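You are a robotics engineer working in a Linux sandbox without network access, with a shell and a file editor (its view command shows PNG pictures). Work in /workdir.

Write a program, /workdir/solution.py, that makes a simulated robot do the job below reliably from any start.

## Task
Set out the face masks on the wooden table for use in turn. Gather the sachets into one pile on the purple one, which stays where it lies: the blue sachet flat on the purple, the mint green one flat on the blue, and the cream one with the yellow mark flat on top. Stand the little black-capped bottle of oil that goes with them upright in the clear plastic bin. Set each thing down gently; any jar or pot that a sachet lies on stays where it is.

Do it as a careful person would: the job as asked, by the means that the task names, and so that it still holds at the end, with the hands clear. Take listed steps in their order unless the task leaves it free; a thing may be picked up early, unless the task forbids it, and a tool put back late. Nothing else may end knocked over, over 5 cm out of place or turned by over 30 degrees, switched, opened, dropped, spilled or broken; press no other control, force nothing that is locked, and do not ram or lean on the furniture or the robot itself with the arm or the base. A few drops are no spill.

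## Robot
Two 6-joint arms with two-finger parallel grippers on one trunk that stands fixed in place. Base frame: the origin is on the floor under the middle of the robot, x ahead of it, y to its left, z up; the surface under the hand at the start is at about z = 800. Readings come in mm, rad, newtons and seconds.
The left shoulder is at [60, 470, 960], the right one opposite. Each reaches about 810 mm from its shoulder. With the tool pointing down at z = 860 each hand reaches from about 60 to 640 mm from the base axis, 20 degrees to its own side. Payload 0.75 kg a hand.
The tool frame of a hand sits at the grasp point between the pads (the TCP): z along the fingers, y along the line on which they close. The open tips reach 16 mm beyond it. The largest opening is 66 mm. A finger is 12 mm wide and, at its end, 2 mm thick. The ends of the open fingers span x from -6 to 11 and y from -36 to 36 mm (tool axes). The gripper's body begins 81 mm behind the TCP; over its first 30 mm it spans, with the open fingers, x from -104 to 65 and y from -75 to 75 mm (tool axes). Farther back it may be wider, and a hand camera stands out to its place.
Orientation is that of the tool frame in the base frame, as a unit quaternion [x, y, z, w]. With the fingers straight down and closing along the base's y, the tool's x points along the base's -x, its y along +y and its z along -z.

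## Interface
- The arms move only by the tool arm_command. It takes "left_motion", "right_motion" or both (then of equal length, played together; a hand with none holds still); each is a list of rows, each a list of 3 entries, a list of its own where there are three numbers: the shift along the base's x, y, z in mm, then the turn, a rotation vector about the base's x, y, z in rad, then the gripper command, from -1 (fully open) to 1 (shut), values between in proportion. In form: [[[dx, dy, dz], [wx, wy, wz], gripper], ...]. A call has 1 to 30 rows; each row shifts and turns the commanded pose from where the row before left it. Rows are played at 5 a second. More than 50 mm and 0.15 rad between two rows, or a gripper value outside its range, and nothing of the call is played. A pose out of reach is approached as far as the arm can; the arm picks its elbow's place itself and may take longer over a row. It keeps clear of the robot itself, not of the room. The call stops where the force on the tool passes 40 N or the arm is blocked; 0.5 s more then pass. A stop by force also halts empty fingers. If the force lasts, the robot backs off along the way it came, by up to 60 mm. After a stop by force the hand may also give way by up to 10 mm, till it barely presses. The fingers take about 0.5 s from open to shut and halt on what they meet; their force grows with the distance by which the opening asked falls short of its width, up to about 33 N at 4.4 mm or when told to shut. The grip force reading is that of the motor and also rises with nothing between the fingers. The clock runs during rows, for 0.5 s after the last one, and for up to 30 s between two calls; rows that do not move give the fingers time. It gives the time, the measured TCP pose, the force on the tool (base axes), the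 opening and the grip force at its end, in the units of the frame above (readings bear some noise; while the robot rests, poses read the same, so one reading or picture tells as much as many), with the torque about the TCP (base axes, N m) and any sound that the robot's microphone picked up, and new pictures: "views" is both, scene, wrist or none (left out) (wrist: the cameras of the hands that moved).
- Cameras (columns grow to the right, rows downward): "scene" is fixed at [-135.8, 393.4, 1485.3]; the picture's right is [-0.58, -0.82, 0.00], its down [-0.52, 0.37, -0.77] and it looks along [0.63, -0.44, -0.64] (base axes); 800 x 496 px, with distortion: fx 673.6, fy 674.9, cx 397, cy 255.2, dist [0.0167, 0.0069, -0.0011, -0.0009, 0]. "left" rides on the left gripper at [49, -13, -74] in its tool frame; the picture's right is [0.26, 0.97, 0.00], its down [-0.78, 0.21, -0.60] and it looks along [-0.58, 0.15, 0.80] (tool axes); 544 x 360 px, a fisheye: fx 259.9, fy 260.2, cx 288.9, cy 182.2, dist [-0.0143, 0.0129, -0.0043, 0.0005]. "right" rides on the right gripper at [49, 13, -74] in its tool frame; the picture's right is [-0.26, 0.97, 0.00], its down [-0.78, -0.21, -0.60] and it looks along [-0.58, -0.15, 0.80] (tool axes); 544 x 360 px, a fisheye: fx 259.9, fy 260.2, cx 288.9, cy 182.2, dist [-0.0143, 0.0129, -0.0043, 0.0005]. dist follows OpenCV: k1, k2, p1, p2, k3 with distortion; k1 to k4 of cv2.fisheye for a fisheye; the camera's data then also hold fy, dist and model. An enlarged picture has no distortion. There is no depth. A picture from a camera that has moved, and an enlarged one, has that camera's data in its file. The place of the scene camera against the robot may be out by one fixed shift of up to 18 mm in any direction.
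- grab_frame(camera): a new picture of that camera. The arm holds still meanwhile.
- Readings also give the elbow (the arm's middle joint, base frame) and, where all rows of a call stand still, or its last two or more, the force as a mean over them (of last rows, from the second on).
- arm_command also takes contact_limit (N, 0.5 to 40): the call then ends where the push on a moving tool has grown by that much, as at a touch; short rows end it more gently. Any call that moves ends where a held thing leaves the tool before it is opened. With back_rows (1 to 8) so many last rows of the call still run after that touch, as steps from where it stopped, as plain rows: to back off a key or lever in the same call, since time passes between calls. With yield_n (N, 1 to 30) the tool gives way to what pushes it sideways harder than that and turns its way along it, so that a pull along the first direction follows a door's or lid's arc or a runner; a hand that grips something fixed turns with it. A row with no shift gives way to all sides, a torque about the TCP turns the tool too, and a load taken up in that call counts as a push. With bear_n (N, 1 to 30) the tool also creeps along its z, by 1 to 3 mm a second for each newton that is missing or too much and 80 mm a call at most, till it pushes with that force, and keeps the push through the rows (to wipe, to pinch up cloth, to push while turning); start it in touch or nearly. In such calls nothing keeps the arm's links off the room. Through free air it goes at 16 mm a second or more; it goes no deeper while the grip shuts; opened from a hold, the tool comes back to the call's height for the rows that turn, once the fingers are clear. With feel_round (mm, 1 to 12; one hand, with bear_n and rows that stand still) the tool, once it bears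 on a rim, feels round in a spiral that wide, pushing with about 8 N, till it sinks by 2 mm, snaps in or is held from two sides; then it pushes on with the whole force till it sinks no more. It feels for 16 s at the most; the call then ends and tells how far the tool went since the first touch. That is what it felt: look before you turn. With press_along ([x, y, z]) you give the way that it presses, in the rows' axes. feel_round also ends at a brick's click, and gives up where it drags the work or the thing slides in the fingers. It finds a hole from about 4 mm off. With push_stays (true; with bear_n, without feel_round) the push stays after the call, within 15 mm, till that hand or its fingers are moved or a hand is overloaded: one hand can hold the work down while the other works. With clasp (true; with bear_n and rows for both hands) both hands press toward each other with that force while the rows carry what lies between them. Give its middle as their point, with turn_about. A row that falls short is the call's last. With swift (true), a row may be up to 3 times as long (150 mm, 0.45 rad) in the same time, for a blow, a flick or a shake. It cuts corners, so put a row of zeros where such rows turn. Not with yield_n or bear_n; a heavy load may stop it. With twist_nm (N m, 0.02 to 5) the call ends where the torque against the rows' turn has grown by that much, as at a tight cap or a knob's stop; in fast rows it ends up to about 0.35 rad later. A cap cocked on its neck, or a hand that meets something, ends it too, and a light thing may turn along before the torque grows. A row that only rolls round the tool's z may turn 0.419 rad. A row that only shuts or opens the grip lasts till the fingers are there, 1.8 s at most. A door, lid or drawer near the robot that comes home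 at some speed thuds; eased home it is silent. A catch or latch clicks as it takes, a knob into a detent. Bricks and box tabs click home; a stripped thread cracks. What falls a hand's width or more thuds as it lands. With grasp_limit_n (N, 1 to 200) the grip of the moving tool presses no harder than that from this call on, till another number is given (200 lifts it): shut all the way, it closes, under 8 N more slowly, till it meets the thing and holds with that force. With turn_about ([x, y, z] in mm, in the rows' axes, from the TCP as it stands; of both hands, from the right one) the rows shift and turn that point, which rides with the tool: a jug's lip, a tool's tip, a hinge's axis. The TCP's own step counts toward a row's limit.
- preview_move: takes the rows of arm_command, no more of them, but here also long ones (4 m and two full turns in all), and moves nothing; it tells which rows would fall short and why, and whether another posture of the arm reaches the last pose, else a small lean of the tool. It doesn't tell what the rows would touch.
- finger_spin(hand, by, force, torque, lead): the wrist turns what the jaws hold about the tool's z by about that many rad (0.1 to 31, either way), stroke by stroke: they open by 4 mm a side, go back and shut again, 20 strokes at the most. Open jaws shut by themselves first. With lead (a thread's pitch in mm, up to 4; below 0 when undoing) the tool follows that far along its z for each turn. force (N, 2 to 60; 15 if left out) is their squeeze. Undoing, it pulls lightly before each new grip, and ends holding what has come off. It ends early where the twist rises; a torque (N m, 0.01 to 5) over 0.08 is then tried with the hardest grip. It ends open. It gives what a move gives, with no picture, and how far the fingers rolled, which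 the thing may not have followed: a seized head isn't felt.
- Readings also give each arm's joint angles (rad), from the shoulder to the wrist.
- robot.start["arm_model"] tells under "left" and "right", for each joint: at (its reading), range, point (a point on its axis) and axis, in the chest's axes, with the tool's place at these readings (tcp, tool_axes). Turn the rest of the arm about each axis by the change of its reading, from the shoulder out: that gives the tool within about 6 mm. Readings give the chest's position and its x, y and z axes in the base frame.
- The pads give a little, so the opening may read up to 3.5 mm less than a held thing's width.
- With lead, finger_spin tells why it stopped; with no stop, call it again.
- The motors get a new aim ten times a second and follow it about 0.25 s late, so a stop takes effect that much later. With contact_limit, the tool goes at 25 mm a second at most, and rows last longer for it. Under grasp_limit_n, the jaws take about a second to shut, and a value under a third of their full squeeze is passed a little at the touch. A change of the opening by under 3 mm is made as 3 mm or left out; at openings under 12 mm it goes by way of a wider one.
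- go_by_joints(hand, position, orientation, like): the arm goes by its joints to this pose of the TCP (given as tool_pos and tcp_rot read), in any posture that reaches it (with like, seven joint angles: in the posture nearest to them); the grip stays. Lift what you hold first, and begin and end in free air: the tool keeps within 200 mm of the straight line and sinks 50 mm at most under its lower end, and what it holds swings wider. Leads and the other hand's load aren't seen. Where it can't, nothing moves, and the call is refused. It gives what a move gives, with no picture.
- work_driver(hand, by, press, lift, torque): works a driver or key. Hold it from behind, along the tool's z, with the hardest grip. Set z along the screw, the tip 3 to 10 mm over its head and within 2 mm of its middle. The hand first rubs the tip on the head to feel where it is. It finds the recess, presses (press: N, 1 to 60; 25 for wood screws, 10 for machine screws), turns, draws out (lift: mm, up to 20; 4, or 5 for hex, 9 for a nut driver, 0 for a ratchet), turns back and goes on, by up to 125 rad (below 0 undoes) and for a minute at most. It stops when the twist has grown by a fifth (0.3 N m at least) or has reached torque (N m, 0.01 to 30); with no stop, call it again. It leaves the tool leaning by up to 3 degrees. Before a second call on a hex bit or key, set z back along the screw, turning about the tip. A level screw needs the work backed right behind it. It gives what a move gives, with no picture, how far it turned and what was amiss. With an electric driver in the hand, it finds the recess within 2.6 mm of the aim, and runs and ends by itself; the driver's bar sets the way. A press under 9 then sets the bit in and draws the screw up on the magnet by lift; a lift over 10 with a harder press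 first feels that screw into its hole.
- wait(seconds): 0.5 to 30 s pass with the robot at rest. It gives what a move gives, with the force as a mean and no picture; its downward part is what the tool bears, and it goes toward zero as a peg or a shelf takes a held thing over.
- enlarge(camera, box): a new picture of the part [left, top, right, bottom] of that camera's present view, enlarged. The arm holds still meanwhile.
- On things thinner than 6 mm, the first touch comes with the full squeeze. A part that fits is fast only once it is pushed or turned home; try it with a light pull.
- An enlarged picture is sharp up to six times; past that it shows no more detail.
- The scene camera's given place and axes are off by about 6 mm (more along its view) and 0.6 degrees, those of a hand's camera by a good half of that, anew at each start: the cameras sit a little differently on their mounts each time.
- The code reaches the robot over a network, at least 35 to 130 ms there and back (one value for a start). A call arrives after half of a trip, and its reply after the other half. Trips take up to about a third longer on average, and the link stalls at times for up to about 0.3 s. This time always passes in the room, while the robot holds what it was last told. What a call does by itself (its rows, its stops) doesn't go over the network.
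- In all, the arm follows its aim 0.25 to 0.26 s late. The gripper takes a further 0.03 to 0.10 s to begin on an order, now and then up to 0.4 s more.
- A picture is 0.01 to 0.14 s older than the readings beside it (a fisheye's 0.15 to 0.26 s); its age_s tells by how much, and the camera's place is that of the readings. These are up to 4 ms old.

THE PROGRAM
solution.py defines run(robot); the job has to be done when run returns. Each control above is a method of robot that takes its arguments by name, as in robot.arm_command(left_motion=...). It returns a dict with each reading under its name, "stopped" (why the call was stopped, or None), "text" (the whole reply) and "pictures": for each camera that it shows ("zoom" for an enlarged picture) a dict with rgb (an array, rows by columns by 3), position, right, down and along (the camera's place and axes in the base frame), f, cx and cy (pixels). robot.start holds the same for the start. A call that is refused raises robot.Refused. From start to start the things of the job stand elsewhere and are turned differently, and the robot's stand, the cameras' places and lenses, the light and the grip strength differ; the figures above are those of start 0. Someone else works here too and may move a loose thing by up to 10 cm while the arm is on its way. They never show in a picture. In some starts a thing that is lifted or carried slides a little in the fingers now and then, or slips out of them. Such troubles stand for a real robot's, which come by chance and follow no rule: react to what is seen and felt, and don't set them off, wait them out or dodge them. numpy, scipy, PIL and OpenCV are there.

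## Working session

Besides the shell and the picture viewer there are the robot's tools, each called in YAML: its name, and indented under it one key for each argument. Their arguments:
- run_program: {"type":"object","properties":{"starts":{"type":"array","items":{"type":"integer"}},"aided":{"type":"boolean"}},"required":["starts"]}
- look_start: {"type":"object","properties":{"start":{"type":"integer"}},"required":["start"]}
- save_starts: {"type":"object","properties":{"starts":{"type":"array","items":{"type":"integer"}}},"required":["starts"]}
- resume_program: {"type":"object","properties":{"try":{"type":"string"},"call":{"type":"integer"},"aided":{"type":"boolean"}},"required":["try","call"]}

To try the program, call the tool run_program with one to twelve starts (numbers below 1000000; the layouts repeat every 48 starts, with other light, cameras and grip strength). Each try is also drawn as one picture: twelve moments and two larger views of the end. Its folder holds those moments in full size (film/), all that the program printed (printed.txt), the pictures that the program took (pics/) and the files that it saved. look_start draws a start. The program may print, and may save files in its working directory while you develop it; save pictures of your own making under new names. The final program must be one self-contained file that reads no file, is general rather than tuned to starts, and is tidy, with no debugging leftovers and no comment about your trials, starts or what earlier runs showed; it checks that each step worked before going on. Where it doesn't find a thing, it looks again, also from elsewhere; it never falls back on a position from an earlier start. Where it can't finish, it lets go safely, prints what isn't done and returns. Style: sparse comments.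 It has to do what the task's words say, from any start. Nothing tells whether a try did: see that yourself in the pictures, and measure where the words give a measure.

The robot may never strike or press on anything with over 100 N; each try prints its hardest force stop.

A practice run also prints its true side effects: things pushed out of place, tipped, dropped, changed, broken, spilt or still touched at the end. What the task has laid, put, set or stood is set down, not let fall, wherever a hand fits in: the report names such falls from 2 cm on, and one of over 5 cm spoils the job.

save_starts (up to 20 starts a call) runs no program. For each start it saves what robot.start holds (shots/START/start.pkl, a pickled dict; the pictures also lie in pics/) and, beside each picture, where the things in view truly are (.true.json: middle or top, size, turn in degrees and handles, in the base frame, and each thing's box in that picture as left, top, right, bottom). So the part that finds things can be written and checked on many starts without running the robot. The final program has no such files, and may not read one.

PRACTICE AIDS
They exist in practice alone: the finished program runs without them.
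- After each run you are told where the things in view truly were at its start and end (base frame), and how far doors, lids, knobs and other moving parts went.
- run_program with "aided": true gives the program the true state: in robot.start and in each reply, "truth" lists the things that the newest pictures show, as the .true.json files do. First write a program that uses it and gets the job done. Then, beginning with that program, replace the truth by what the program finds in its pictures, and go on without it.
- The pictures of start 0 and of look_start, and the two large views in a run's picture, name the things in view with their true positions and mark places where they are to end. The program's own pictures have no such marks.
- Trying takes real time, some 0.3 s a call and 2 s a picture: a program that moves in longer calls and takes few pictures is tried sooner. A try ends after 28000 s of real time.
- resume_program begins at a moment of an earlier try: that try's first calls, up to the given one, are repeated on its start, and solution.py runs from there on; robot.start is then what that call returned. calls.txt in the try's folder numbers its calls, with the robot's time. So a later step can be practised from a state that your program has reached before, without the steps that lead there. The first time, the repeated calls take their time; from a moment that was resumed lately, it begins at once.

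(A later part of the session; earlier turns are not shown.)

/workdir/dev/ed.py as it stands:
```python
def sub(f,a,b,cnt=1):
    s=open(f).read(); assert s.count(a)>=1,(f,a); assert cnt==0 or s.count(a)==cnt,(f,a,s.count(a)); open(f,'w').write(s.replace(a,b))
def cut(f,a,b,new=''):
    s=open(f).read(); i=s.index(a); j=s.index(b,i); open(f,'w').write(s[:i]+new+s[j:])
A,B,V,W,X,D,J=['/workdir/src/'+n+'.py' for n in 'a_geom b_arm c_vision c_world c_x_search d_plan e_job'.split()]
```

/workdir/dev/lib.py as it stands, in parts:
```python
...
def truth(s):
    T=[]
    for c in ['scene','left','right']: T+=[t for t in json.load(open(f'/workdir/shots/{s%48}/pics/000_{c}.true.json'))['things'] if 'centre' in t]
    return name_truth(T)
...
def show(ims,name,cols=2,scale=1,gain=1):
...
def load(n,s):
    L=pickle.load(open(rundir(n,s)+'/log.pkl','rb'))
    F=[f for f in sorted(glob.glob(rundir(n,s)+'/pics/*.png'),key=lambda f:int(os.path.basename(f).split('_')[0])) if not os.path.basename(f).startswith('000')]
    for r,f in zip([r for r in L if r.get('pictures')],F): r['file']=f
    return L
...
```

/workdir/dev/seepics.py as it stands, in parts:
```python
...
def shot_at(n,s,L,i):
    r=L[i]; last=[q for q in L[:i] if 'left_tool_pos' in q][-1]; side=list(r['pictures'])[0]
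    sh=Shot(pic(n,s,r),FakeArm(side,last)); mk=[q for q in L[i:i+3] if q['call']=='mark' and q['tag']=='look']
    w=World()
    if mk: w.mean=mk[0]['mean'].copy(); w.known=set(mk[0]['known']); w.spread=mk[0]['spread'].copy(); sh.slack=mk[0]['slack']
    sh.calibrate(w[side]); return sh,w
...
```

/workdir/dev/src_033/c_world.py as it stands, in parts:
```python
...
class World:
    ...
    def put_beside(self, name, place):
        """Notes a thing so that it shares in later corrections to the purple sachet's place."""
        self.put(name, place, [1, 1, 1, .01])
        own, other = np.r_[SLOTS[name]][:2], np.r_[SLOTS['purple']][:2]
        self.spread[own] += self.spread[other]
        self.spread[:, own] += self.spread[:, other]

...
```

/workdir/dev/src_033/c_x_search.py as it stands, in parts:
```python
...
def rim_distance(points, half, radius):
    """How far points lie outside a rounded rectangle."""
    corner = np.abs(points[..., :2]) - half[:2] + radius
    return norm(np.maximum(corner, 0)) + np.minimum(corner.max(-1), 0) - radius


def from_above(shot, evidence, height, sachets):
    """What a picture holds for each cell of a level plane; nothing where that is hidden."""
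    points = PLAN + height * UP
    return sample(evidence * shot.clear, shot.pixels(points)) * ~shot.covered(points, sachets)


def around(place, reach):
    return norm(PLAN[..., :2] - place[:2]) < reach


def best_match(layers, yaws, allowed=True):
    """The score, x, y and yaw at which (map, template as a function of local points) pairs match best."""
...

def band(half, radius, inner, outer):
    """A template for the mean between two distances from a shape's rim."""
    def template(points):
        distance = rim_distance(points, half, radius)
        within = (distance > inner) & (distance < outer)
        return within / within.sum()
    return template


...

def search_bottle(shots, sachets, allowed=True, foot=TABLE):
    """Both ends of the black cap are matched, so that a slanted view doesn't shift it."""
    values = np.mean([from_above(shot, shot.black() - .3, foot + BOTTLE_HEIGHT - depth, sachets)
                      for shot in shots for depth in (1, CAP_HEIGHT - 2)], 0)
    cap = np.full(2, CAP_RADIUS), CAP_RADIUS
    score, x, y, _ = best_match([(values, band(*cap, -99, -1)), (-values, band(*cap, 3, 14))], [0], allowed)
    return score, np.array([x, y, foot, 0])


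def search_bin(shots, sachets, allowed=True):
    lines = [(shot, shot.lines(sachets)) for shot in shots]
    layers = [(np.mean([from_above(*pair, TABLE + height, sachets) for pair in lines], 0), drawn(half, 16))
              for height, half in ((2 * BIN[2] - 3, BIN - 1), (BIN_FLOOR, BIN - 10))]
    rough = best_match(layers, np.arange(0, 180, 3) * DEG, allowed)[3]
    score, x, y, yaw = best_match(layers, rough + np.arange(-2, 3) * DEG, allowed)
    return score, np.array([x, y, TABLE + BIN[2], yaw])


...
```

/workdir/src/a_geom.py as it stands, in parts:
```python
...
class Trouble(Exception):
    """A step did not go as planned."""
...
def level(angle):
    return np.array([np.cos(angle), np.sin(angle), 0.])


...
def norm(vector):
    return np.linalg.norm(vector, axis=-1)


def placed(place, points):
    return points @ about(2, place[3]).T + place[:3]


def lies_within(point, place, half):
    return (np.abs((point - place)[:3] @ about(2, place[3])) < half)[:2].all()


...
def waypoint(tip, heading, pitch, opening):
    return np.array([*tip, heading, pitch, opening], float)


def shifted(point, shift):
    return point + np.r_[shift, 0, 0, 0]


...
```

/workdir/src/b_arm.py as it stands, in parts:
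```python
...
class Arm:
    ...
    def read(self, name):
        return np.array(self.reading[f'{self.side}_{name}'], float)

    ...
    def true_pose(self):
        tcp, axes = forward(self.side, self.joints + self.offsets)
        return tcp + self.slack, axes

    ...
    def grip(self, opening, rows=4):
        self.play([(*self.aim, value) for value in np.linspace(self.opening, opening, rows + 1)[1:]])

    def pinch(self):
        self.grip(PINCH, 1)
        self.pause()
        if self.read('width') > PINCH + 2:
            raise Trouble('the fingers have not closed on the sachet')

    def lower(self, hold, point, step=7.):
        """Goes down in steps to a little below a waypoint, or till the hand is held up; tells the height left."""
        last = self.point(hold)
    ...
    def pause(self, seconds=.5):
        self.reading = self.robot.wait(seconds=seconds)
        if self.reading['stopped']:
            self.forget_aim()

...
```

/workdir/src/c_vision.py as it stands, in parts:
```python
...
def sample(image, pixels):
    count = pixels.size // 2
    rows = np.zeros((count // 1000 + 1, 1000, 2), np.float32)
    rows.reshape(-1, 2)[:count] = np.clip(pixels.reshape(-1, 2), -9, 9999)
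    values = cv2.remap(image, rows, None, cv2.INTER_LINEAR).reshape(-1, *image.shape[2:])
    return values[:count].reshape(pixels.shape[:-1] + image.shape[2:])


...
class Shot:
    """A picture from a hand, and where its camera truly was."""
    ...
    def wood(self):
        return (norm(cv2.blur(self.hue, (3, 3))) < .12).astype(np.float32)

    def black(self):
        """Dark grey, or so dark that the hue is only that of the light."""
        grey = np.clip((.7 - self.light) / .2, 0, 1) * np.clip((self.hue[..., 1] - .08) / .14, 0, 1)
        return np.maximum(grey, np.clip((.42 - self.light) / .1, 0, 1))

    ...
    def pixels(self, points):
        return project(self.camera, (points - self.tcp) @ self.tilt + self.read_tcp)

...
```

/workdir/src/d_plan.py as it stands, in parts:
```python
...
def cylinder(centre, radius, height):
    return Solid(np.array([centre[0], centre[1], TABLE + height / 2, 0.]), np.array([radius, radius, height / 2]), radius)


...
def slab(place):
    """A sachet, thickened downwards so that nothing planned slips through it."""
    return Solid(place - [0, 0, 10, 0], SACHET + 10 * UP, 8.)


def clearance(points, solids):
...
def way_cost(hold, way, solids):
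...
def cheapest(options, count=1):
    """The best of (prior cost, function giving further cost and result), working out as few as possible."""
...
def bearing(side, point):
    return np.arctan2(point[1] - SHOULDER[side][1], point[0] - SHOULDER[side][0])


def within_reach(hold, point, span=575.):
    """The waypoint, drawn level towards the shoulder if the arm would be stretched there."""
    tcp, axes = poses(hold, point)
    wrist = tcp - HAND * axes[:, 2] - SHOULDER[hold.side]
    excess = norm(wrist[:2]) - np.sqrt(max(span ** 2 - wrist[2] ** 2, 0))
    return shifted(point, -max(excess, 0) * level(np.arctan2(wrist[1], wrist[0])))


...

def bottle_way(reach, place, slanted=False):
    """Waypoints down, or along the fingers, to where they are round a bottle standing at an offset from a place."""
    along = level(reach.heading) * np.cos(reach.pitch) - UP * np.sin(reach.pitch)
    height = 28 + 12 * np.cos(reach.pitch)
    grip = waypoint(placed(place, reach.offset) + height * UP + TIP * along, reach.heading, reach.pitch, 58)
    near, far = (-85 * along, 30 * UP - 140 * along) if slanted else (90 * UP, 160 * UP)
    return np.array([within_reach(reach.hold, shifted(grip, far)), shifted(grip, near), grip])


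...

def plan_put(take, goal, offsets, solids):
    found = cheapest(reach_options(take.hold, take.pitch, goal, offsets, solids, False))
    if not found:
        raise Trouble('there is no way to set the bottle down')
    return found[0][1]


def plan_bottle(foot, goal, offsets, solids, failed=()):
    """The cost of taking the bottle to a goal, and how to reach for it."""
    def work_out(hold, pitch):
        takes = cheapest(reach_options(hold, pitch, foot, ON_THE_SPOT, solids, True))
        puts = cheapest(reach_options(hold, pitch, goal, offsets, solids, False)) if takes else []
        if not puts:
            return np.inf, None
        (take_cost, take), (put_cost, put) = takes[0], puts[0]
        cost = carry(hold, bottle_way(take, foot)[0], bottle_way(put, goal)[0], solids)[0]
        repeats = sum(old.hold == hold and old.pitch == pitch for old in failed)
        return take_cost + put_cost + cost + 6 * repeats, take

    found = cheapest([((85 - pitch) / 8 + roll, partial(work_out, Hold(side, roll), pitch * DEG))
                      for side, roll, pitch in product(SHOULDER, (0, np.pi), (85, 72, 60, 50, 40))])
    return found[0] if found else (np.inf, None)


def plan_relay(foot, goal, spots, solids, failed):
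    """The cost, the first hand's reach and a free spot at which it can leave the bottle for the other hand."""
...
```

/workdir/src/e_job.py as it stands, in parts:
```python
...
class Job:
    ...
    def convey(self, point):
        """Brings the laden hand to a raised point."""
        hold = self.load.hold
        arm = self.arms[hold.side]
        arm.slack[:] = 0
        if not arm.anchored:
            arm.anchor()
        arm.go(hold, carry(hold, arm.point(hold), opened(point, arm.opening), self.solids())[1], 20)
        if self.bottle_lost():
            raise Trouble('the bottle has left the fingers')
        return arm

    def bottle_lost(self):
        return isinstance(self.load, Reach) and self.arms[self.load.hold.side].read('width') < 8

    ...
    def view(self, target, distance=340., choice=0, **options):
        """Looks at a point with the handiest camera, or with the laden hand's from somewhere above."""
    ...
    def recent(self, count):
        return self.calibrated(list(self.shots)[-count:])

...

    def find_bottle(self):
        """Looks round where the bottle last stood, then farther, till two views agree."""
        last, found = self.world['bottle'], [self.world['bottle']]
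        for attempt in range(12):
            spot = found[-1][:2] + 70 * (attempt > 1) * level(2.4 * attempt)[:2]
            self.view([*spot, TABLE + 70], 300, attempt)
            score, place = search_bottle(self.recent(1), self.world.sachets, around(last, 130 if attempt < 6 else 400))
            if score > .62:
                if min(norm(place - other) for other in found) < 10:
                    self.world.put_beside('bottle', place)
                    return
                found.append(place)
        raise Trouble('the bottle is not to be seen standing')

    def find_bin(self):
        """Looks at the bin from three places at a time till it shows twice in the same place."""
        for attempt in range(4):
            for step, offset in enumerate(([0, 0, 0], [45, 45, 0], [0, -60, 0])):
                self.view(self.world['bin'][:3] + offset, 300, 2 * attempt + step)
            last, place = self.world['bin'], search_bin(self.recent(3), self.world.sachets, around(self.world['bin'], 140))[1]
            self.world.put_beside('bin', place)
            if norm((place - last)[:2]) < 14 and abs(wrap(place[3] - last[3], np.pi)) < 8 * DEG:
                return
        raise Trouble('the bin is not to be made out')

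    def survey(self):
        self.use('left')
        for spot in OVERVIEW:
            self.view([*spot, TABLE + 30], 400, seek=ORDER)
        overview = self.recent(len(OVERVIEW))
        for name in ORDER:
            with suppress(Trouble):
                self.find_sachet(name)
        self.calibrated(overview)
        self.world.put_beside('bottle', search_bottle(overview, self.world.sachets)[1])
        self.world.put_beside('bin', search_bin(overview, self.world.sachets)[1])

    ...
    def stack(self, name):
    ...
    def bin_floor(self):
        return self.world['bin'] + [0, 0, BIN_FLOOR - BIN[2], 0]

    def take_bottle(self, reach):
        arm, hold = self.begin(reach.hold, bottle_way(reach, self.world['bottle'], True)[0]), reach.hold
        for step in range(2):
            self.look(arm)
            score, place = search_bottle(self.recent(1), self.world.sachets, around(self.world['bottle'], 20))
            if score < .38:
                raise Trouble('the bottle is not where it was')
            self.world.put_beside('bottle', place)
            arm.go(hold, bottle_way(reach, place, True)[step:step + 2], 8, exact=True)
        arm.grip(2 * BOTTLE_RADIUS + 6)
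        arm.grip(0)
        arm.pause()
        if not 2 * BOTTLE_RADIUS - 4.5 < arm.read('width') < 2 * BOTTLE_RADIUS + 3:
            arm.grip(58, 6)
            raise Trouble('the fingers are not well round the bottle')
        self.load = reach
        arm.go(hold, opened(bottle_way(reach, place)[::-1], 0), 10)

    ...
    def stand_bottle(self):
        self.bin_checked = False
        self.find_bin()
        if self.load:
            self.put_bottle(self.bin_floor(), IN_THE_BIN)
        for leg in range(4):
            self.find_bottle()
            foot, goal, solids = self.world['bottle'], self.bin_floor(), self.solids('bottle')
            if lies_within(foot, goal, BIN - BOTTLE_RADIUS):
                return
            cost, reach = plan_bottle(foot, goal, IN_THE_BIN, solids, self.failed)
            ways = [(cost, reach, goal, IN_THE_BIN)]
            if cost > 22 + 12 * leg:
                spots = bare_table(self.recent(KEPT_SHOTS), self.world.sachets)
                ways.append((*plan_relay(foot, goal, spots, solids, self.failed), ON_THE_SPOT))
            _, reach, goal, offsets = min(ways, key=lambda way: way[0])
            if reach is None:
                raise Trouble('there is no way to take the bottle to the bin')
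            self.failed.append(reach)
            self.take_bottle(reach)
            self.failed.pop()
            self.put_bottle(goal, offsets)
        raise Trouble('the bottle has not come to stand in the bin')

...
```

resume_program:
  try: "036_start240"
  call: 98
  aided: true

```text
start 240: the program ran to its end; ended at 251 s after 45 calls; force stops 0; side effects: none; picture: runs/039_start240/film.png
truly, at the start (base frame, mm): oil dropper bottle middle [400.0, 64.0, 840.0], turned -90.0 degrees; clear organiser bin top [521.0, -115.0, 803.0], turned -176.0 degrees; face mask sachet middle [370.0, -76.0, 897.0], turned -90.0 degrees; face mask sachet middle [520.0, 162.0, 802.0], turned 96.0 degrees; face mask sachet middle [580.0, 274.0, 855.0], turned -90.0 degrees; face mask sachet middle [380.0, 204.0, 855.0], turned -90.0 degrees; cotton bud pot middle [370.0, -76.0, 847.0], turned -90.0 degrees; lid middle [400.0, 64.0, 874.0], turned -90.0 degrees; clay mask jar middle [380.0, 204.0, 825.0], turned -90.0 degrees; clear organiser bin middle [521.0, -115.0, 837.0], turned -176.0 degrees; face cream jar middle [580.0, 274.0, 825.0], turned -90.0 degrees
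truly, at the end (base frame, mm): oil dropper bottle middle [400.0, 64.0, 840.0], turned -90.0 degrees; clear organiser bin top [521.0, -115.0, 803.0], turned -176.0 degrees; face mask sachet middle [548.0, 153.0, 807.0]; face mask sachet middle [520.0, 162.0, 802.0], turned 96.0 degrees; face mask sachet middle [550.0, 170.0, 811.0]; face mask sachet middle [379.0, 187.0, 852.0]; lid middle [380.0, 204.0, 848.0], turned -90.0 degrees; clay mask jar middle [380.0, 204.0, 825.0], turned -90.0 degrees; lid middle [400.0, 64.0, 874.0], turned -90.0 degrees; lid middle [580.0, 273.0, 848.0], turned -90.0 degrees; face cream jar middle [580.0, 273.0, 825.0], turned -90.0 degrees; cotton bud pot middle [370.0, -76.0, 847.0], turned -90.0 degrees; clear organiser bin middle [521.0, -115.0, 837.0], turned -176.0 degrees; dial middle [-50.0, -720.0, 868.0], turned to 0.0 degrees (shut 0.0, open 355.0)
truly, parts that move: dial turns from 0 (shut) to 355 (open) degrees: 0 at the start, 0 to 0 on the way, 0 at the end
[[381.0, 203.0, 857.0]]
(1.6,) w1.0/29 t198.6 w0.7/28 [[372.0, 201.0, 861.0]]
(14,) w13.6/0 t201.2 (1.6,) w1.8/1 t206.8 w1.8/0 [[374.0, 197.0, 859.0]]
(14,) w14.0/0 t209.5 (1.6,) w1.8/2 t211.2 w1.8/2 [[375.0, 197.0, 859.0]]
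(14,) w13.6/0 t213.6 (8, 5, 1.6) w1.8/2 t215.2 w1.8/1 [[375.0, 197.0, 859.0]]
(14,) w14.0/0 t217.8 (8, 5, 1.6) w1.8/1 t220.3 w1.8/2 [[376.0, 197.0, 859.0]]
(14,) w14.0/0 t223.2 (5, 1.6) w2.1/1 t229.0 w2.1/0 [[377.0, 196.0, 859.0]]
(14,) w14.0/0 t231.7 (5, 1.6) w2.1/1 t233.3 w2.1/1 [[378.0, 196.0, 859.0]]
(14,) w14.0/0 t236.2 (2.2,) w2.1/0 t237.2 w2.1/0 [[379.0, 194.0, 858.0]]
(14,) w14.0/0 t239.7 (2.2,) w2.4/0 t240.7 w2.4/0 [[380.0, 187.0, 856.0]]
(14,) w14.3/0 t243.5 (1.2,) w0.0/21 t244.5 w0.0/21 [[379.0, 187.0, 852.0]]
(14,) w14.0/0 t247.0 (1.2,) w0.0/22 t248.0 w0.0/22 [[379.0, 187.0, 852.0]]
(14,) w14.0/0 t250.7
```

```bash
cd /workdir; cat > /tmp/e.py <<'E'
exec(open('dev/ed.py').read())
sub(B,'''        self.grip(PINCH, 1)
        self.pause()
''','''        self.grip(PINCH, 1)
        for _ in range(2):
            if self.read('finger_force') > 10:
                self.grip(8, 1)
                self.grip(PINCH, 1)
        self.pause()
''')
E
python /tmp/e.py; cat > /tmp/t.py <<'E'
exec(open('/workdir/dev/seepics.py').read().split("if __name__")[0])
L=load(36,226); ims=[]
g=np.stack(np.meshgrid(np.arange(-60,60,.6),np.arange(-60,60,.6),0.,indexing='ij'),-1)[:,:,0]
place=np.array([482,72,816,np.arctan2(48-72,507-482)])
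rows=[[],[],[]]
for i,r in enumerate(L):
    if r.get('file') and r['n'] in (165,169,172,175,179,185,188):
        sh,w=shot_at(36,226,L,i); px=sh.pixels(placed(place,g)); print(r['n'],sh.eye.round())
        rows[0].append(sample(sh.rgb,px)*120/np.median(sh.rgb)); rows[1].append(sample(sh.black()*sh.clear,px)*255); rows[2].append(sample((1-sh.wood())*sh.clear,px)*255)
show(sum(rows,[]),'a',7)
E
python /tmp/t.py
```

```text
165 [ 402.  103. 1029.]
169 [ 464. -138. 1068.]
172 [ 435. -216. 1148.]
175 [ 346.  -37. 1102.]
179 [ 378.  125. 1140.]
185 [ 430.  169. 1054.]
188 [447. 162. 970.]
```

View /workdir/view/a.png

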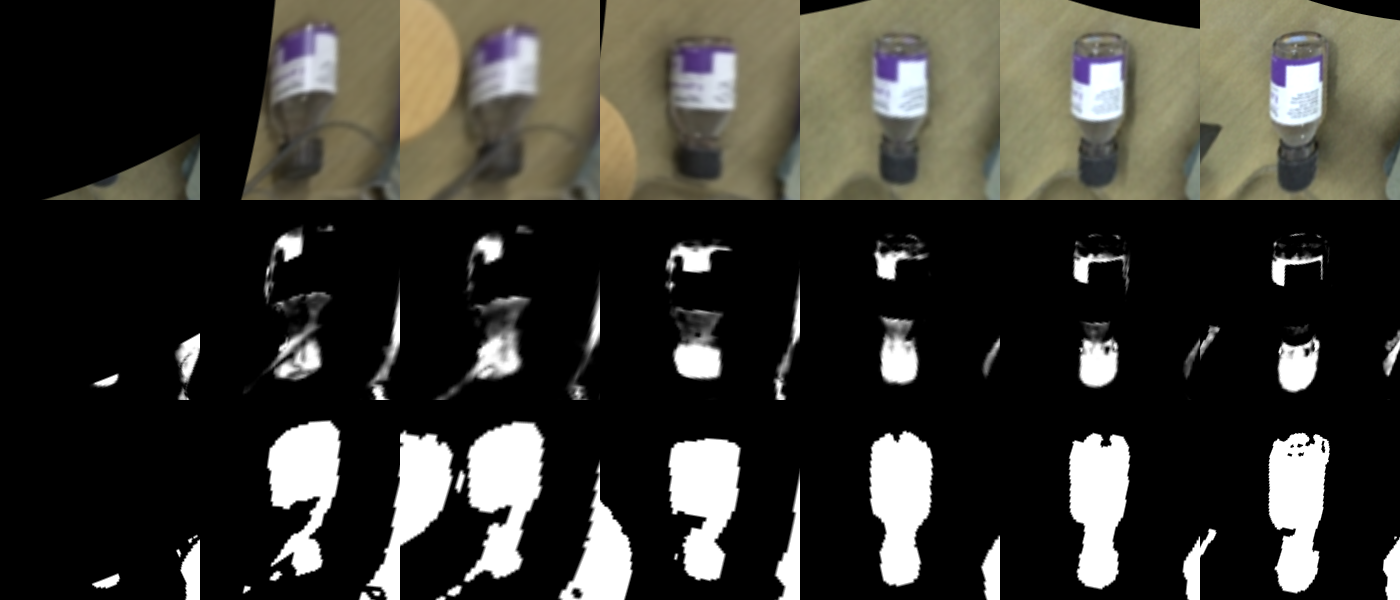

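```bash
cd /workdir; cat > /tmp/e.py <<'E'
exec(open('dev/ed.py').read())
sub(X,'''def band(half, radius, inner, outer):
    """A template for the mean between two distances from a shape's rim."""
    def template(points):
        distance = rim_distance(points, half, radius)
''','''def band(half, radius, inner, outer, ahead=0.):
    """A template for the mean between two distances from a shape's rim."""
    def template(points):
        distance = rim_distance(points - [ahead, 0, 0], half, radius)
''')
cut(X,"def search_bottle(","def search_bin(",'''def search_standing(shots, sachets, allowed=True):
    """Both ends of the bottle's black cap are matched, so that a slanted view doesn't shift it."""
    values = np.mean([from_above(shot, shot.black() - .3, TABLE + BOTTLE_HEIGHT - depth, sachets)
                      for shot in shots for depth in (1, CAP_HEIGHT - 2)], 0)
    cap = np.full(2, CAP_RADIUS), CAP_RADIUS
    score, x, y, _ = best_match([(values, band(*cap, -99, -1)), (-values, band(*cap, 3, 14))], [0], allowed)
    return score, np.array([x, y, TABLE, 0])


def search_lying(shots, sachets, allowed):
    """The place of a bottle on its side is that of its foot, turned towards its cap."""
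    layers, height = [], TABLE + BOTTLE_RADIUS
    for evidence, half, ahead in ((Shot.black, [CAP_HEIGHT / 2, CAP_RADIUS], BOTTLE_HEIGHT - CAP_HEIGHT / 2),
                                  (lambda shot: 1 - shot.wood(), [24, BOTTLE_RADIUS], 26)):
        values = np.mean([from_above(shot, evidence(shot) - .3, height, sachets) for shot in shots], 0) / 2
        layers += [(values, band(np.array(half), 3, -99, -1, ahead)), (-values, band(np.array(half), 3, 3, 12, ahead))]
    score, x, y, yaw = best_match(layers, np.arange(0, 360, 8) * DEG, allowed)
    return score, np.array([x, y, height, yaw])


''')
cut(D,"def bottle_way(","def plan_put(",'''def lying(bottle):
    return bottle[2] > TABLE + BOTTLE_RADIUS / 2


def bottle_way(reach, place, slanted=False):
    """Waypoints down, or along the fingers, to where they are round a bottle at an offset from a place."""
    height = 28 + 12 * np.cos(reach.pitch)
    heading, pitch, offset = reach.heading, reach.pitch, reach.offset + height * UP
    if lying(place):
        heading, pitch, offset = place[3], pitch + 90 * DEG, np.array([height, 0, 5])
    along = level(heading) * np.cos(pitch) - UP * np.sin(pitch)
    grip = waypoint(placed(place, offset) + TIP * along, heading, pitch, 58)
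    near, far = (-85 * along, 30 * UP - 140 * along) if slanted else (90 * UP, 160 * UP)
    return np.array([within_reach(reach.hold, shifted(grip, far)), shifted(grip, near), grip])


def reach_options(hold, pitch, place, offsets, solids, slanted):
    def work_out(reach):
        return way_cost(hold, np.r_[bottle_way(reach, place, slanted), bottle_way(reach, place)[1::-1]], solids), reach

    ahead = bearing(hold.side, place)
    return [(abs(aside) / 25 + norm(offset) / 8, partial(work_out, Reach(hold, ahead + aside * DEG, pitch, offset)))
            for aside, offset in product([0] if lying(place) else range(-90, 91, 15), offsets)]


''')
sub(D,'''    found = cheapest([((85 - pitch) / 8 + roll, partial(work_out, Hold(side, roll), pitch * DEG))
                      for side, roll, pitch in product(SHOULDER, (0, np.pi), (85, 72, 60, 50, 40))])''',
'''    pitches = (60, 50, 40, 32, 25) if lying(foot) else (85, 72, 60, 50, 40)
    found = cheapest([((85 - pitch) / 8 + roll, partial(work_out, Hold(side, roll), pitch * DEG))
                      for side, roll, pitch in product(SHOULDER, (0, np.pi), pitches)])''')
cut(J,"    def find_bottle(self):","    def find_bin(self):",'''    def spot_bottle(self, least):
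        """Tells whether the newest picture has the bottle about where it is thought to be, and notes its place."""
        last = self.world['bottle']
        score, place = (search_lying if lying(last) else search_standing)(self.recent(1), self.world.sachets, around(last, 16))
        if score > least:
            self.world.put_beside('bottle', place)
        else:
            self.world.known.discard('bottle')
        return score > least

    def find_bottle(self):
        """Looks at the bottle's place; if it isn't there, round about from three sides and then at the new place."""
        last = self.world['bottle']
        for attempt in range(4):
            if 'bottle' not in self.world.known:
                for step in range(3):
                    self.view([*(last[:3] + (60 + 35 * attempt) * level(2.1 * step + attempt))[:2], TABLE + 50], 320)
                finds = [search(self.recent(3), self.world.sachets, around(last, 150 + 80 * attempt))
                         for search in (search_standing, search_lying)]
                self.world.put_beside('bottle', max(finds, key=lambda find: find[0])[1])
            self.view([*self.world['bottle'][:2], TABLE + 70], 300, attempt)
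            if self.spot_bottle(.58):
                return self.world['bottle']
        raise Trouble('the bottle is not to be seen')

''')
sub(J,"search_bottle(overview","search_standing(overview")
cut(J,"            score, place = search_bottle(self.recent(1), self.world.sachets, around(self.world['bottle'], 20))","        arm.grip(2 * BOTTLE",'''            if not self.spot_bottle(.38):
                raise Trouble('the bottle is not where it was')
            arm.go(hold, bottle_way(reach, self.world['bottle'], True)[step:step + 2], 8, exact=True)
''')
sub(J,"            arm.grip(58, 6)\n            raise Trouble('the fingers are not well","            arm.grip(58, 6)\n            self.world.known.discard('bottle')\n            raise Trouble('the fingers are not well")
sub(J,"bottle_way(reach, place)[::-1]","bottle_way(reach, self.world['bottle'])[::-1]")
sub(J,'''            self.find_bottle()
            foot, goal, solids = self.world['bottle'], self.bin_floor(), self.solids('bottle')
            if lies_within(''','''            foot, goal, solids = self.find_bottle(), self.bin_floor(), self.solids('bottle')
            if not lying(foot) and lies_within(''')
sub(J,'''        if self.bottle_lost():
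            self.load = None
        for side in self.out:''','''        if self.bottle_lost():
            self.world.put_beside('bottle', np.r_[self.arms[self.load.hold.side].true_pose()[0][:2], TABLE, 0])
            self.world.known.discard('bottle')
            self.load = None
        for side in self.out:''')
E
python /tmp/e.py; cat > /tmp/t.py <<'E'
exec(open('/workdir/dev/seepics.py').read().split("if __name__")[0])
L=load(36,226); S={}
for i,r in enumerate(L):
    if r.get('file') and r['n']>135: S[r['n']]=shot_at(36,226,L,i)
last=np.array([450,121,800,0])
for g in [(143,),(146,),(150,),(143,146,150),(169,),(175,),(179,),(185,),(188,),(165,169,172),(172,175,179),(175,179,182)]:
    sh=[S[n][0] for n in g]; w=S[g[-1]][1]; t=time.time()
    print(g,[('%.2f'%s,(p*[1,1,1,1/DEG]).round()) for s,p in (f(sh,w.sachets,around(last,150)) for f in (search_standing,search_lying))],'%.1f'%(time.time()-t))
E
python /tmp/t.py | sed 's/array//g'
cat > dev/tlying.py <<'E'
exec(open('/workdir/dev/lib.py').read())
from multiprocessing import Pool
def one(s):
    W=truth(s); t0=time.time(); out='%2d'%s
    solids=[PLATFORM,Solid(W['bin'],BIN,16.,True),slab(W['purple']+[0,0,14,0])]+[cylinder(W[k],37,W[k][2]-802.5) for k in ORDER[1:]]
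    spots=np.array([[x,y,TABLE] for x in np.arange(W['blue'][0]-60,720,15) for y in np.arange(-300,450,15)])
    goal=W['bin']+[0,0,BIN_FLOOR-BIN[2],0]
    for yaw in range(0,360,45):
        foot=np.r_[W['bottle'][:2],816,yaw*DEG]
        if clearance(placed(foot,np.array([[x,0,0] for x in range(0,84,8)])),solids)<12: foot[:2]-=40*level(foot[3])[:2]
        c,r=plan_bottle(foot,goal,IN_THE_BIN,solids); k='D'
        if c>22:
            c2,r2,sp=plan_relay(foot,goal,spots,solids,())
            if c2<c: c,r,k=c2,r2,'R'
        out+=' | '+('%s %s%d p%d c%2d'%(k,r.hold.side[0],r.hold.roll>0,round(r.pitch/DEG),c) if r else '    ----    ')
    return out+' %ds'%(time.time()-t0)
if __name__=='__main__':
    with Pool(2) as p:
        for o in p.imap(one,[int(a) for a in sys.argv[1:]]): print(o,flush=True)
E
export OMP_NUM_THREADS=1 OPENBLAS_NUM_THREADS=1; python dev/tlying.py 0 3 5 7 10 11 13 19 28 34 40 44
```

```text
(143,) [('0.71', ([452., 120., 800.,   0.])), ('0.69', ([452., 105., 816.,  88.]))] 2.0
(146,) [('0.74', ([452., 120., 800.,   0.])), ('0.77', ([440., 102., 816.,  56.]))] 2.0
(150,) [('0.87', ([450., 120., 800.,   0.])), ('0.52', ([408., 138., 816., 336.]))] 2.0
(143, 146, 150) [('0.77', ([452., 120., 800.,   0.])), ('0.39', ([440., 100., 816.,  56.]))] 2.4
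(169,) [('0.41', ([498.,   8., 800.,   0.])), ('0.67', ([455., 105., 816., 312.]))] 2.0
(175,) [('0.63', ([472.,  30., 800.,   0.])), ('0.89', ([458., 102., 816., 312.]))] 2.0
(179,) [('0.71', ([485.,  60., 800.,   0.])), ('0.86', ([458., 100., 816., 312.]))] 1.9
(185,) [('0.61', ([490.,  75., 800.,   0.])), ('0.85', ([458., 100., 816., 312.]))] 2.0
(188,) [('0.41', ([488.,  88., 800.,   0.])), ('0.85', ([452.,  92., 816., 320.]))] 1.9
(165, 169, 172) [('0.29', ([495.,   5., 800.,   0.])), ('0.47', ([455., 105., 816., 312.]))] 2.4
(172, 175, 179) [('0.19', ([475.,  30., 800.,   0.])), ('0.81', ([458., 102., 816., 312.]))] 2.3
(175, 179, 182) [('0.41', ([482.,  62., 800.,   0.])), ('0.86', ([458., 100., 816., 312.]))] 2.3
 0 |     ----     | R l0 p32 c16 |     ----     | R l0 p32 c55 | R l0 p40 c14 |     ----     |     ----     |     ----     38s
 3 |     ----     | R l0 p32 c14 |     ----     | R l0 p25 c29 | R l0 p25 c15 |     ----     |     ----     |     ----     19s
 5 |     ----     | R l0 p32 c10 |     ----     | R l0 p32 c25 | R r1 p50 c14 |     ----     |     ----     |     ----     8s
 7 | R r0 p32 c16 | R l0 p32 c30 |     ----     | R r0 p25 c27 | R r0 p25 c18 |     ----     |     ----     |     ----     21s
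10 |     ----     | R l0 p32 c23 |     ----     |     ----     | R l0 p40 c21 |     ----     |     ----     |     ----     19s
11 |     ----     | R l0 p32 c22 |     ----     |     ----     | R l0 p40 c21 |     ----     |     ----     |     ----     21s
13 |     ----     | R l0 p32 c17 |     ----     |     ----     | R l0 p40 c16 |     ----     |     ----     |     ----     14s
19 |     ----     | R l0 p40 c27 |     ----     | R r0 p25 c25 | R r0 p25 c15 |     ----     |     ----     |     ----     8s
28 | R r0 p25 c30 |     ----     |     ----     | R r0 p32 c25 | R r1 p50 c15 |     ----     |     ----     |     ----     7s
34 |     ----     | R l0 p32 c31 |     ----     |     ----     | R l0 p40 c23 |     ----     |     ----     |     ----     25s
40 |     ----     |     ----     |     ----     | R r0 p32 c23 | R r1 p50 c13 |     ----     |     ----     |     ----     7s
44 |     ----     | R l0 p25 c33 |     ----     |     ----     | R l0 p40 c23 |     ----     |     ----     |     ----     27s
```

```bash
cd /workdir; ls; ls src dev; wc src/*.py; cat src/a_geom.py src/b_arm.py
```

```text
__pycache__
dev
pics
runs
shots
solution.py
src
start0
tools
view
dev:
aid.py
arc.py
arc2.py
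arm.py
base.py
bite.py
bpics.py
brute.py
brute2.py
calls.py
deep.py
e1.py
e2.py
e3.py
e4.py
e5.py
e6.py
ed.py
fits.py
gaps.py
hangs.py
heldpics.py
hook.py
l1.py
l2.py
lagdata.py
layend.py
ld.py
lib.py
limit.py
mk.sh
nobottle.py
only_bottle.py
plans.py
rel.py
seefilm.py
seepics.py
side.py
soft.py
spy.py
spy_arc.py
spy_bite.py
src_015
src_019
src_022
src_030
src_033
tb.py
theld.py
tlying.py
top.py
tp2.py
tplan.py
tplan_pre.py
track.py
tsurvey.py
vis.py
whyplan.py
x1.py
x2.py

src:
a_geom.py
b_arm.py
c_vision.py
c_world.py
c_x_search.py
d_plan.py
e_job.py
  133   615  4293 src/a_geom.py
  179   980  8481 src/b_arm.py
  194  1328 10845 src/c_vision.py
   80   379  3585 src/c_world.py
   96   577  4637 src/c_x_search.py
  378  2535 18689 src/d_plan.py
  427  1820 19025 src/e_job.py
 1487  8234 69555 total
"""Piles the face mask sachets on the purple one and stands the oil bottle in the clear bin."""
import re
from collections import deque, namedtuple
from contextlib import suppress
from functools import partial
from itertools import product

import cv2
import numpy as np
from scipy.spatial.transform import Rotation

# Sizes of the things, in mm. A thing's place is [x, y, z, yaw of its long side].
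TABLE = 800.
SACHET = np.array([79., 57.5, 2.5])
STAND_HEIGHTS = (53., 95.)
STAND_RADIUS = 37.
BOTTLE_RADIUS, BOTTLE_HEIGHT = 16., 83.
CAP_RADIUS, CAP_HEIGHT = 12., 18.
BIN, BIN_FLOOR = np.array([103., 73., 37.5]), 3.
ORDER = ('purple', 'blue', 'mint', 'cream')

UP = np.array([0., 0., 1.])
DEG = np.pi / 180


class Trouble(Exception):
    """A step did not go as planned."""


def turn(vector):
    return Rotation.from_rotvec(vector).as_matrix()


def turn_of(matrix):
    return Rotation.from_matrix(matrix).as_rotvec()


def about(axis, angle):
    i, j = (axis + 1) % 3, (axis + 2) % 3
    matrix = np.zeros(np.shape(angle) + (3, 3))
    matrix[..., axis, axis] = 1
    matrix[..., i, i] = matrix[..., j, j] = np.cos(angle)
    matrix[..., j, i] = np.sin(angle)
    matrix[..., i, j] = -np.sin(angle)
    return matrix


def level(angle):
    return np.array([np.cos(angle), np.sin(angle), 0.])


def wrap(angle, period=2 * np.pi):
    return (angle + period / 2) % period - period / 2


def norm(vector):
    return np.linalg.norm(vector, axis=-1)


def placed(place, points):
    return points @ about(2, place[3]).T + place[:3]


def lies_within(point, place, half):
    return (np.abs((point - place)[:3] @ about(2, place[3])) < half)[:2].all()


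# ---------------------------------------------------------------- kinematics

UPPER_ARM, ELBOW_SKEW, FOREARM, HAND, TIP = 305.85, .1959, 300., 199.8, 15.
LOW = np.array([-3.054, -1.815, .035, -3.054, 0., -3.054])
HIGH = np.array([3.054, 1.2217, 2.75, 3.054, 2.199, 3.054])
SHOULDER = {'left': np.array([60., 470., 960.]), 'right': np.array([60., -470., 960.])}
SENSE = {'left': np.array([-1., 1, 1, -1, 1, -1]), 'right': np.ones(6)}
OUTWARD = {'left': 1, 'right': -1}


def links(side, joints):
    q = (joints * SENSE[side]).T
    waist = about(2, q[0])
    elbow = SHOULDER[side] + UPPER_ARM * (waist @ about(1, q[1] + ELBOW_SKEW))[..., 2]
    forearm = waist @ about(1, q[1] + q[2])
    return elbow, elbow + FOREARM * forearm[..., 2], forearm @ about(2, q[3]) @ about(1, q[4]) @ about(2, q[5])


def forward(side, joints):
    _, wrist, axes = links(side, joints)
    return wrist + HAND * axes[..., 2], axes


def inverse(side, tcp, axes):
    """Joint angles for tool poses, and the wrist's distance from the shoulder."""
    wrist = tcp - HAND * axes[..., 2] - SHOULDER[side]
    x, y, z = wrist.T
    span = norm(wrist)
    bend = np.arccos(np.clip((span ** 2 - UPPER_ARM ** 2 - FOREARM ** 2) / (2 * UPPER_ARM * FOREARM), -1, 1))
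    raised = np.arctan2(np.hypot(x, y), z) - np.arctan2(FOREARM * np.sin(bend), UPPER_ARM + FOREARM * np.cos(bend))
    waist = np.arctan2(y, x)
    m = np.swapaxes(about(2, waist) @ about(1, raised + bend), -1, -2) @ axes
    q = [waist, raised - ELBOW_SKEW, bend + ELBOW_SKEW, np.arctan2(m[..., 1, 2], m[..., 0, 2]),
         np.arccos(np.clip(m[..., 2, 2], -1, 1)), np.arctan2(m[..., 2, 1], -m[..., 2, 0])]
    return np.stack(q, -1) * SENSE[side], span


# A waypoint is [x, y, z of the fingertips' middle, heading, pitch below level, opening].
# A hold tells which hand is meant and how it is rolled about its fingers.
Hold = namedtuple('Hold', 'side roll')


def waypoint(tip, heading, pitch, opening):
    return np.array([*tip, heading, pitch, opening], float)


def shifted(point, shift):
    return point + np.r_[shift, 0, 0, 0]


def opened(way, opening):
    return way * [1, 1, 1, 1, 1, 0] + [0, 0, 0, 0, 0, opening]


def poses(hold, way):
    axes = about(2, way[..., 3]) @ about(1, np.pi / 2 + way[..., 4]) @ about(2, hold.roll)
    return way[..., :3] - TIP * axes[..., 2], axes


def refine(way, step, swing):
    way = np.asarray(way)
    points = [way[:1]]
    for a, b in zip(way, way[1:]):
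        count = int(max(norm(b[:3] - a[:3]) / step, np.abs(b[3:5] - a[3:5]).max() / swing)) + 1
        points.append(np.linspace(a, b, count + 1)[1:])
    return np.concatenate(points)


# ---------------------------------------------------------------- moving an arm

# The opening that holds a sachet lightly; under the full squeeze it would twist in the fingers.
PINCH = 1.6


class Arm:
    """One arm. Its joints truly stand `offsets` beyond their readings, and the hand a further `slack` away."""

    def __init__(self, robot, side):
        self.robot, self.side, self.reading = robot, side, robot.start
        self.offsets, self.slack, self.opening = np.zeros(6), np.zeros(3), 66.
        self.forget_aim()

    def forget_aim(self):
        self.aim, self.trend, self.bias, self.anchored = self.read_pose(), np.zeros(6), np.zeros(6), False

    def anchor(self):
        """Rows count from the commanded pose, which only a move by the joints makes known exactly."""
        tcp, axes = self.read_pose()
        inward = -level(bearing(self.side, tcp))
        for goal in (tcp + 20 * UP, tcp + 10 * UP + 20 * inward, tcp + 35 * inward, tcp):
            with suppress(self.robot.Refused):
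                self.reading = self.robot.go_by_joints(
                    hand=self.side, position=goal.tolist(), orientation=Rotation.from_matrix(axes).as_quat().tolist(),
                    like=self.read('joint angles').tolist())
                self.aim, self.anchored = (goal, axes), True
                return

    def read(self, name):
        return np.array(self.reading[f'{self.side}_{name}'], float)

    def read_pose(self):
        return self.read('tool_pos'), Rotation.from_quat(self.read('tcp_rot')).as_matrix()

    def true_pose(self):
        tcp, axes = forward(self.side, self.joints + self.offsets)
        return tcp + self.slack, axes

    def point(self, hold):
        """The waypoint at which the hand is."""
        tcp, axes = self.true_pose()
        _, across, along = (axes @ about(2, -hold.roll)).T
        heading = np.arctan2(-across[0], across[1])
        return waypoint(tcp + TIP * along, heading, np.arctan2(-along[2], along @ level(heading)), self.opening)

    @property
    def joints(self):
        return np.delete(self.read('joint angles'), 2)

    def lag(self, q):
        """How far friction and weight leave each joint from its command, given the way it last moved."""
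        elbow, wrist, axes = links(self.side, q)
        weight = (wrist + 80 * axes[:, 2] - [SHOULDER[self.side], elbow]) @ level(q[0] * SENSE[self.side][0])
        rising = np.array([-3.3, .022 * weight[0] - 6, 0, -4, -4, -4])
        falling = np.array([2.5, .09 * weight[0], .036 * weight[1] + 5, 2.5, 2.5, 2.5])
        return (rising * (1 + self.trend) + falling * (1 - self.trend)) / 2000 + self.bias

    def play(self, aims):
        """Leads the command through a list of (tcp, axes, opening)."""
        steps, rows, (tcp, axes) = [], [], self.aim
        for goal, goal_axes, opening in aims:
            shift, swing = goal - tcp, turn_of(goal_axes @ axes.T)
            count = int(max(norm(shift) / 48, norm(swing) / .145)) + 1
            steps += [(tcp + shift * t, turn(swing * t) @ axes, opening) for t in np.arange(1, count + 1) / count]
            rows += [[(shift / count).tolist(), (swing / count).tolist(), float(1 - opening / 33)]] * count
            tcp, axes = goal, goal_axes
        done = min(len(rows), 30)
        anchored, self.anchored = self.anchored, False
        self.reading = self.robot.arm_command(**{self.side + '_motion': rows[:done]})
        self.aim, self.opening, stop = steps[done - 1][:2], steps[done - 1][2], self.reading['stopped']
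        # A pad of a light pinch may lose touch for a moment, which the robot takes for a lost hold.
        unloaded = self.opening == PINCH and re.search(r'row (\d+).*left the tool', stop or '')
        if unloaded:
            self.trend, done = np.array([0., 1, 1, 0, 0, 0]), int(unloaded[1])
            self.aim = forward(self.side, self.joints - self.lag(self.joints) + self.bias)
        elif stop or 'out of reach' in self.reading['text']:
            self.forget_aim()
            raise Trouble(f"the {self.side} arm stopped: {stop or 'out of reach'}")
        else:
            self.anchored = anchored
        if steps[done:]:
            self.play(steps[done:])

    def follow(self, path, openings):
        aims, before = [], self.joints
        for q, opening in zip(path, openings):
            self.trend, before = np.clip(self.trend + (q - before) / .002, -1, 1), q
            aims.append((*forward(self.side, q - self.lag(q)), opening))
        self.play(aims)

    def settle(self, q):
        goal, goal_axes = forward(self.side, q)
        for _ in range(2):
            tcp, axes = forward(self.side, self.joints)
            if norm(tcp - goal) < 1.8 and norm(turn_of(axes @ goal_axes.T)) < .02:
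                break
            miss = np.clip(self.joints - q, -.015, .015)
            self.bias += .7 * miss * (np.abs(self.trend) > .9)
            self.follow([q], [self.opening])

    def solve(self, hold, way):
        tcp, axes = poses(hold, way)
        joints, span = inverse(self.side, tcp - self.slack, axes)
        joints = joints - self.offsets
        joints[..., 2] = np.maximum(joints[..., 2], ELBOW_SKEW + .12)
        if span.max() > 606 or (joints < LOW).any() or (joints > HIGH).any():
            raise Trouble(f'the {self.side} arm cannot take up a planned pose')
        return joints

    def go(self, hold, way, step=12., exact=False):
        """Goes along waypoints, the first being about where the hand is."""
        way = refine(way, step, step / 200)
        counts = np.abs(np.diff(self.solve(hold, way), axis=0)).max(1) // .12 + 1
        way = np.concatenate([way[:1]] + [np.linspace(a, b, int(n) + 1)[1:] for a, b, n in zip(way, way[1:], counts)])
        path = self.solve(hold, way)
        if np.abs(np.diff(np.r_[[self.joints], path], axis=0)).max() > .6:
            raise Trouble(f'the {self.side} wrist would have to flip')
        self.follow(path[1:], way[1:, 5])
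        if exact:
            self.settle(path[-1])

    def swing(self, goal, opening, solids):
        """Goes by the joints, with the shoulder raised on the way as far as is needed to clear things."""
        if not self.anchored:
            self.anchor()
        count = int(np.abs(goal - self.joints).max() / .09) + 3
        straight, arch = np.linspace(self.joints, goal, count), np.sin(np.linspace(0, np.pi, count)) ** .6
        paths = [straight - np.outer(arch, [0, lift, 0, 0, 0, 0]) for lift in (.4, 0, .12, .25)]
        costs = [room_cost(self.side, path + self.offsets, np.full(count, 66.), solids, 45) for path in paths]
        path = paths[np.argmin(np.add(costs, [.3, 0, .1, .2]))]
        self.bias[:], self.slack[:] = 0, 0
        self.follow(path[1:], np.linspace(self.opening, opening, count)[1:])

    def shift(self, vector, step):
        """Moves straight on from the last command, whatever the arm's lag."""
        (tcp, axes), count = self.aim, int(norm(vector) / step) + 1
        self.play([(tcp + vector * t, axes, self.opening) for t in np.arange(1, count + 1) / count])

    def grip(self, opening, rows=4):
        self.play([(*self.aim, value) for value in np.linspace(self.opening, opening, rows + 1)[1:]])

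    def pinch(self):
        self.grip(PINCH, 1)
        for _ in range(2):
            if self.read('finger_force') > 10:
                self.grip(8, 1)
                self.grip(PINCH, 1)
        self.pause()
        if self.read('width') > PINCH + 2:
            raise Trouble('the fingers have not closed on the sachet')

    def lower(self, hold, point, step=7.):
        """Goes down in steps to a little below a waypoint, or till the hand is held up; tells the height left."""
        last = self.point(hold)
        left = last[2] - point[2]
        for height in np.arange(left - step, -2 * step, -step):
            way = np.array([last, shifted(point, height * UP)])
            self.go(hold, way, step / 2)
            last, left = way[1], self.point(hold)[2] - point[2]
            if left > height + 11:
                break
        return left

    def release(self):
        self.grip(self.read('width') + 2, 1)
        self.grip(58, 6)
        self.shift(130 * UP, 8)

    def pause(self, seconds=.5):
        self.reading = self.robot.wait(seconds=seconds)
        if self.reading['stopped']:
            self.forget_aim()

    def shoot(self):
        self.pause()
        return Shot(self.robot.grab_frame(camera=self.side)['pictures'][self.side], self)
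```

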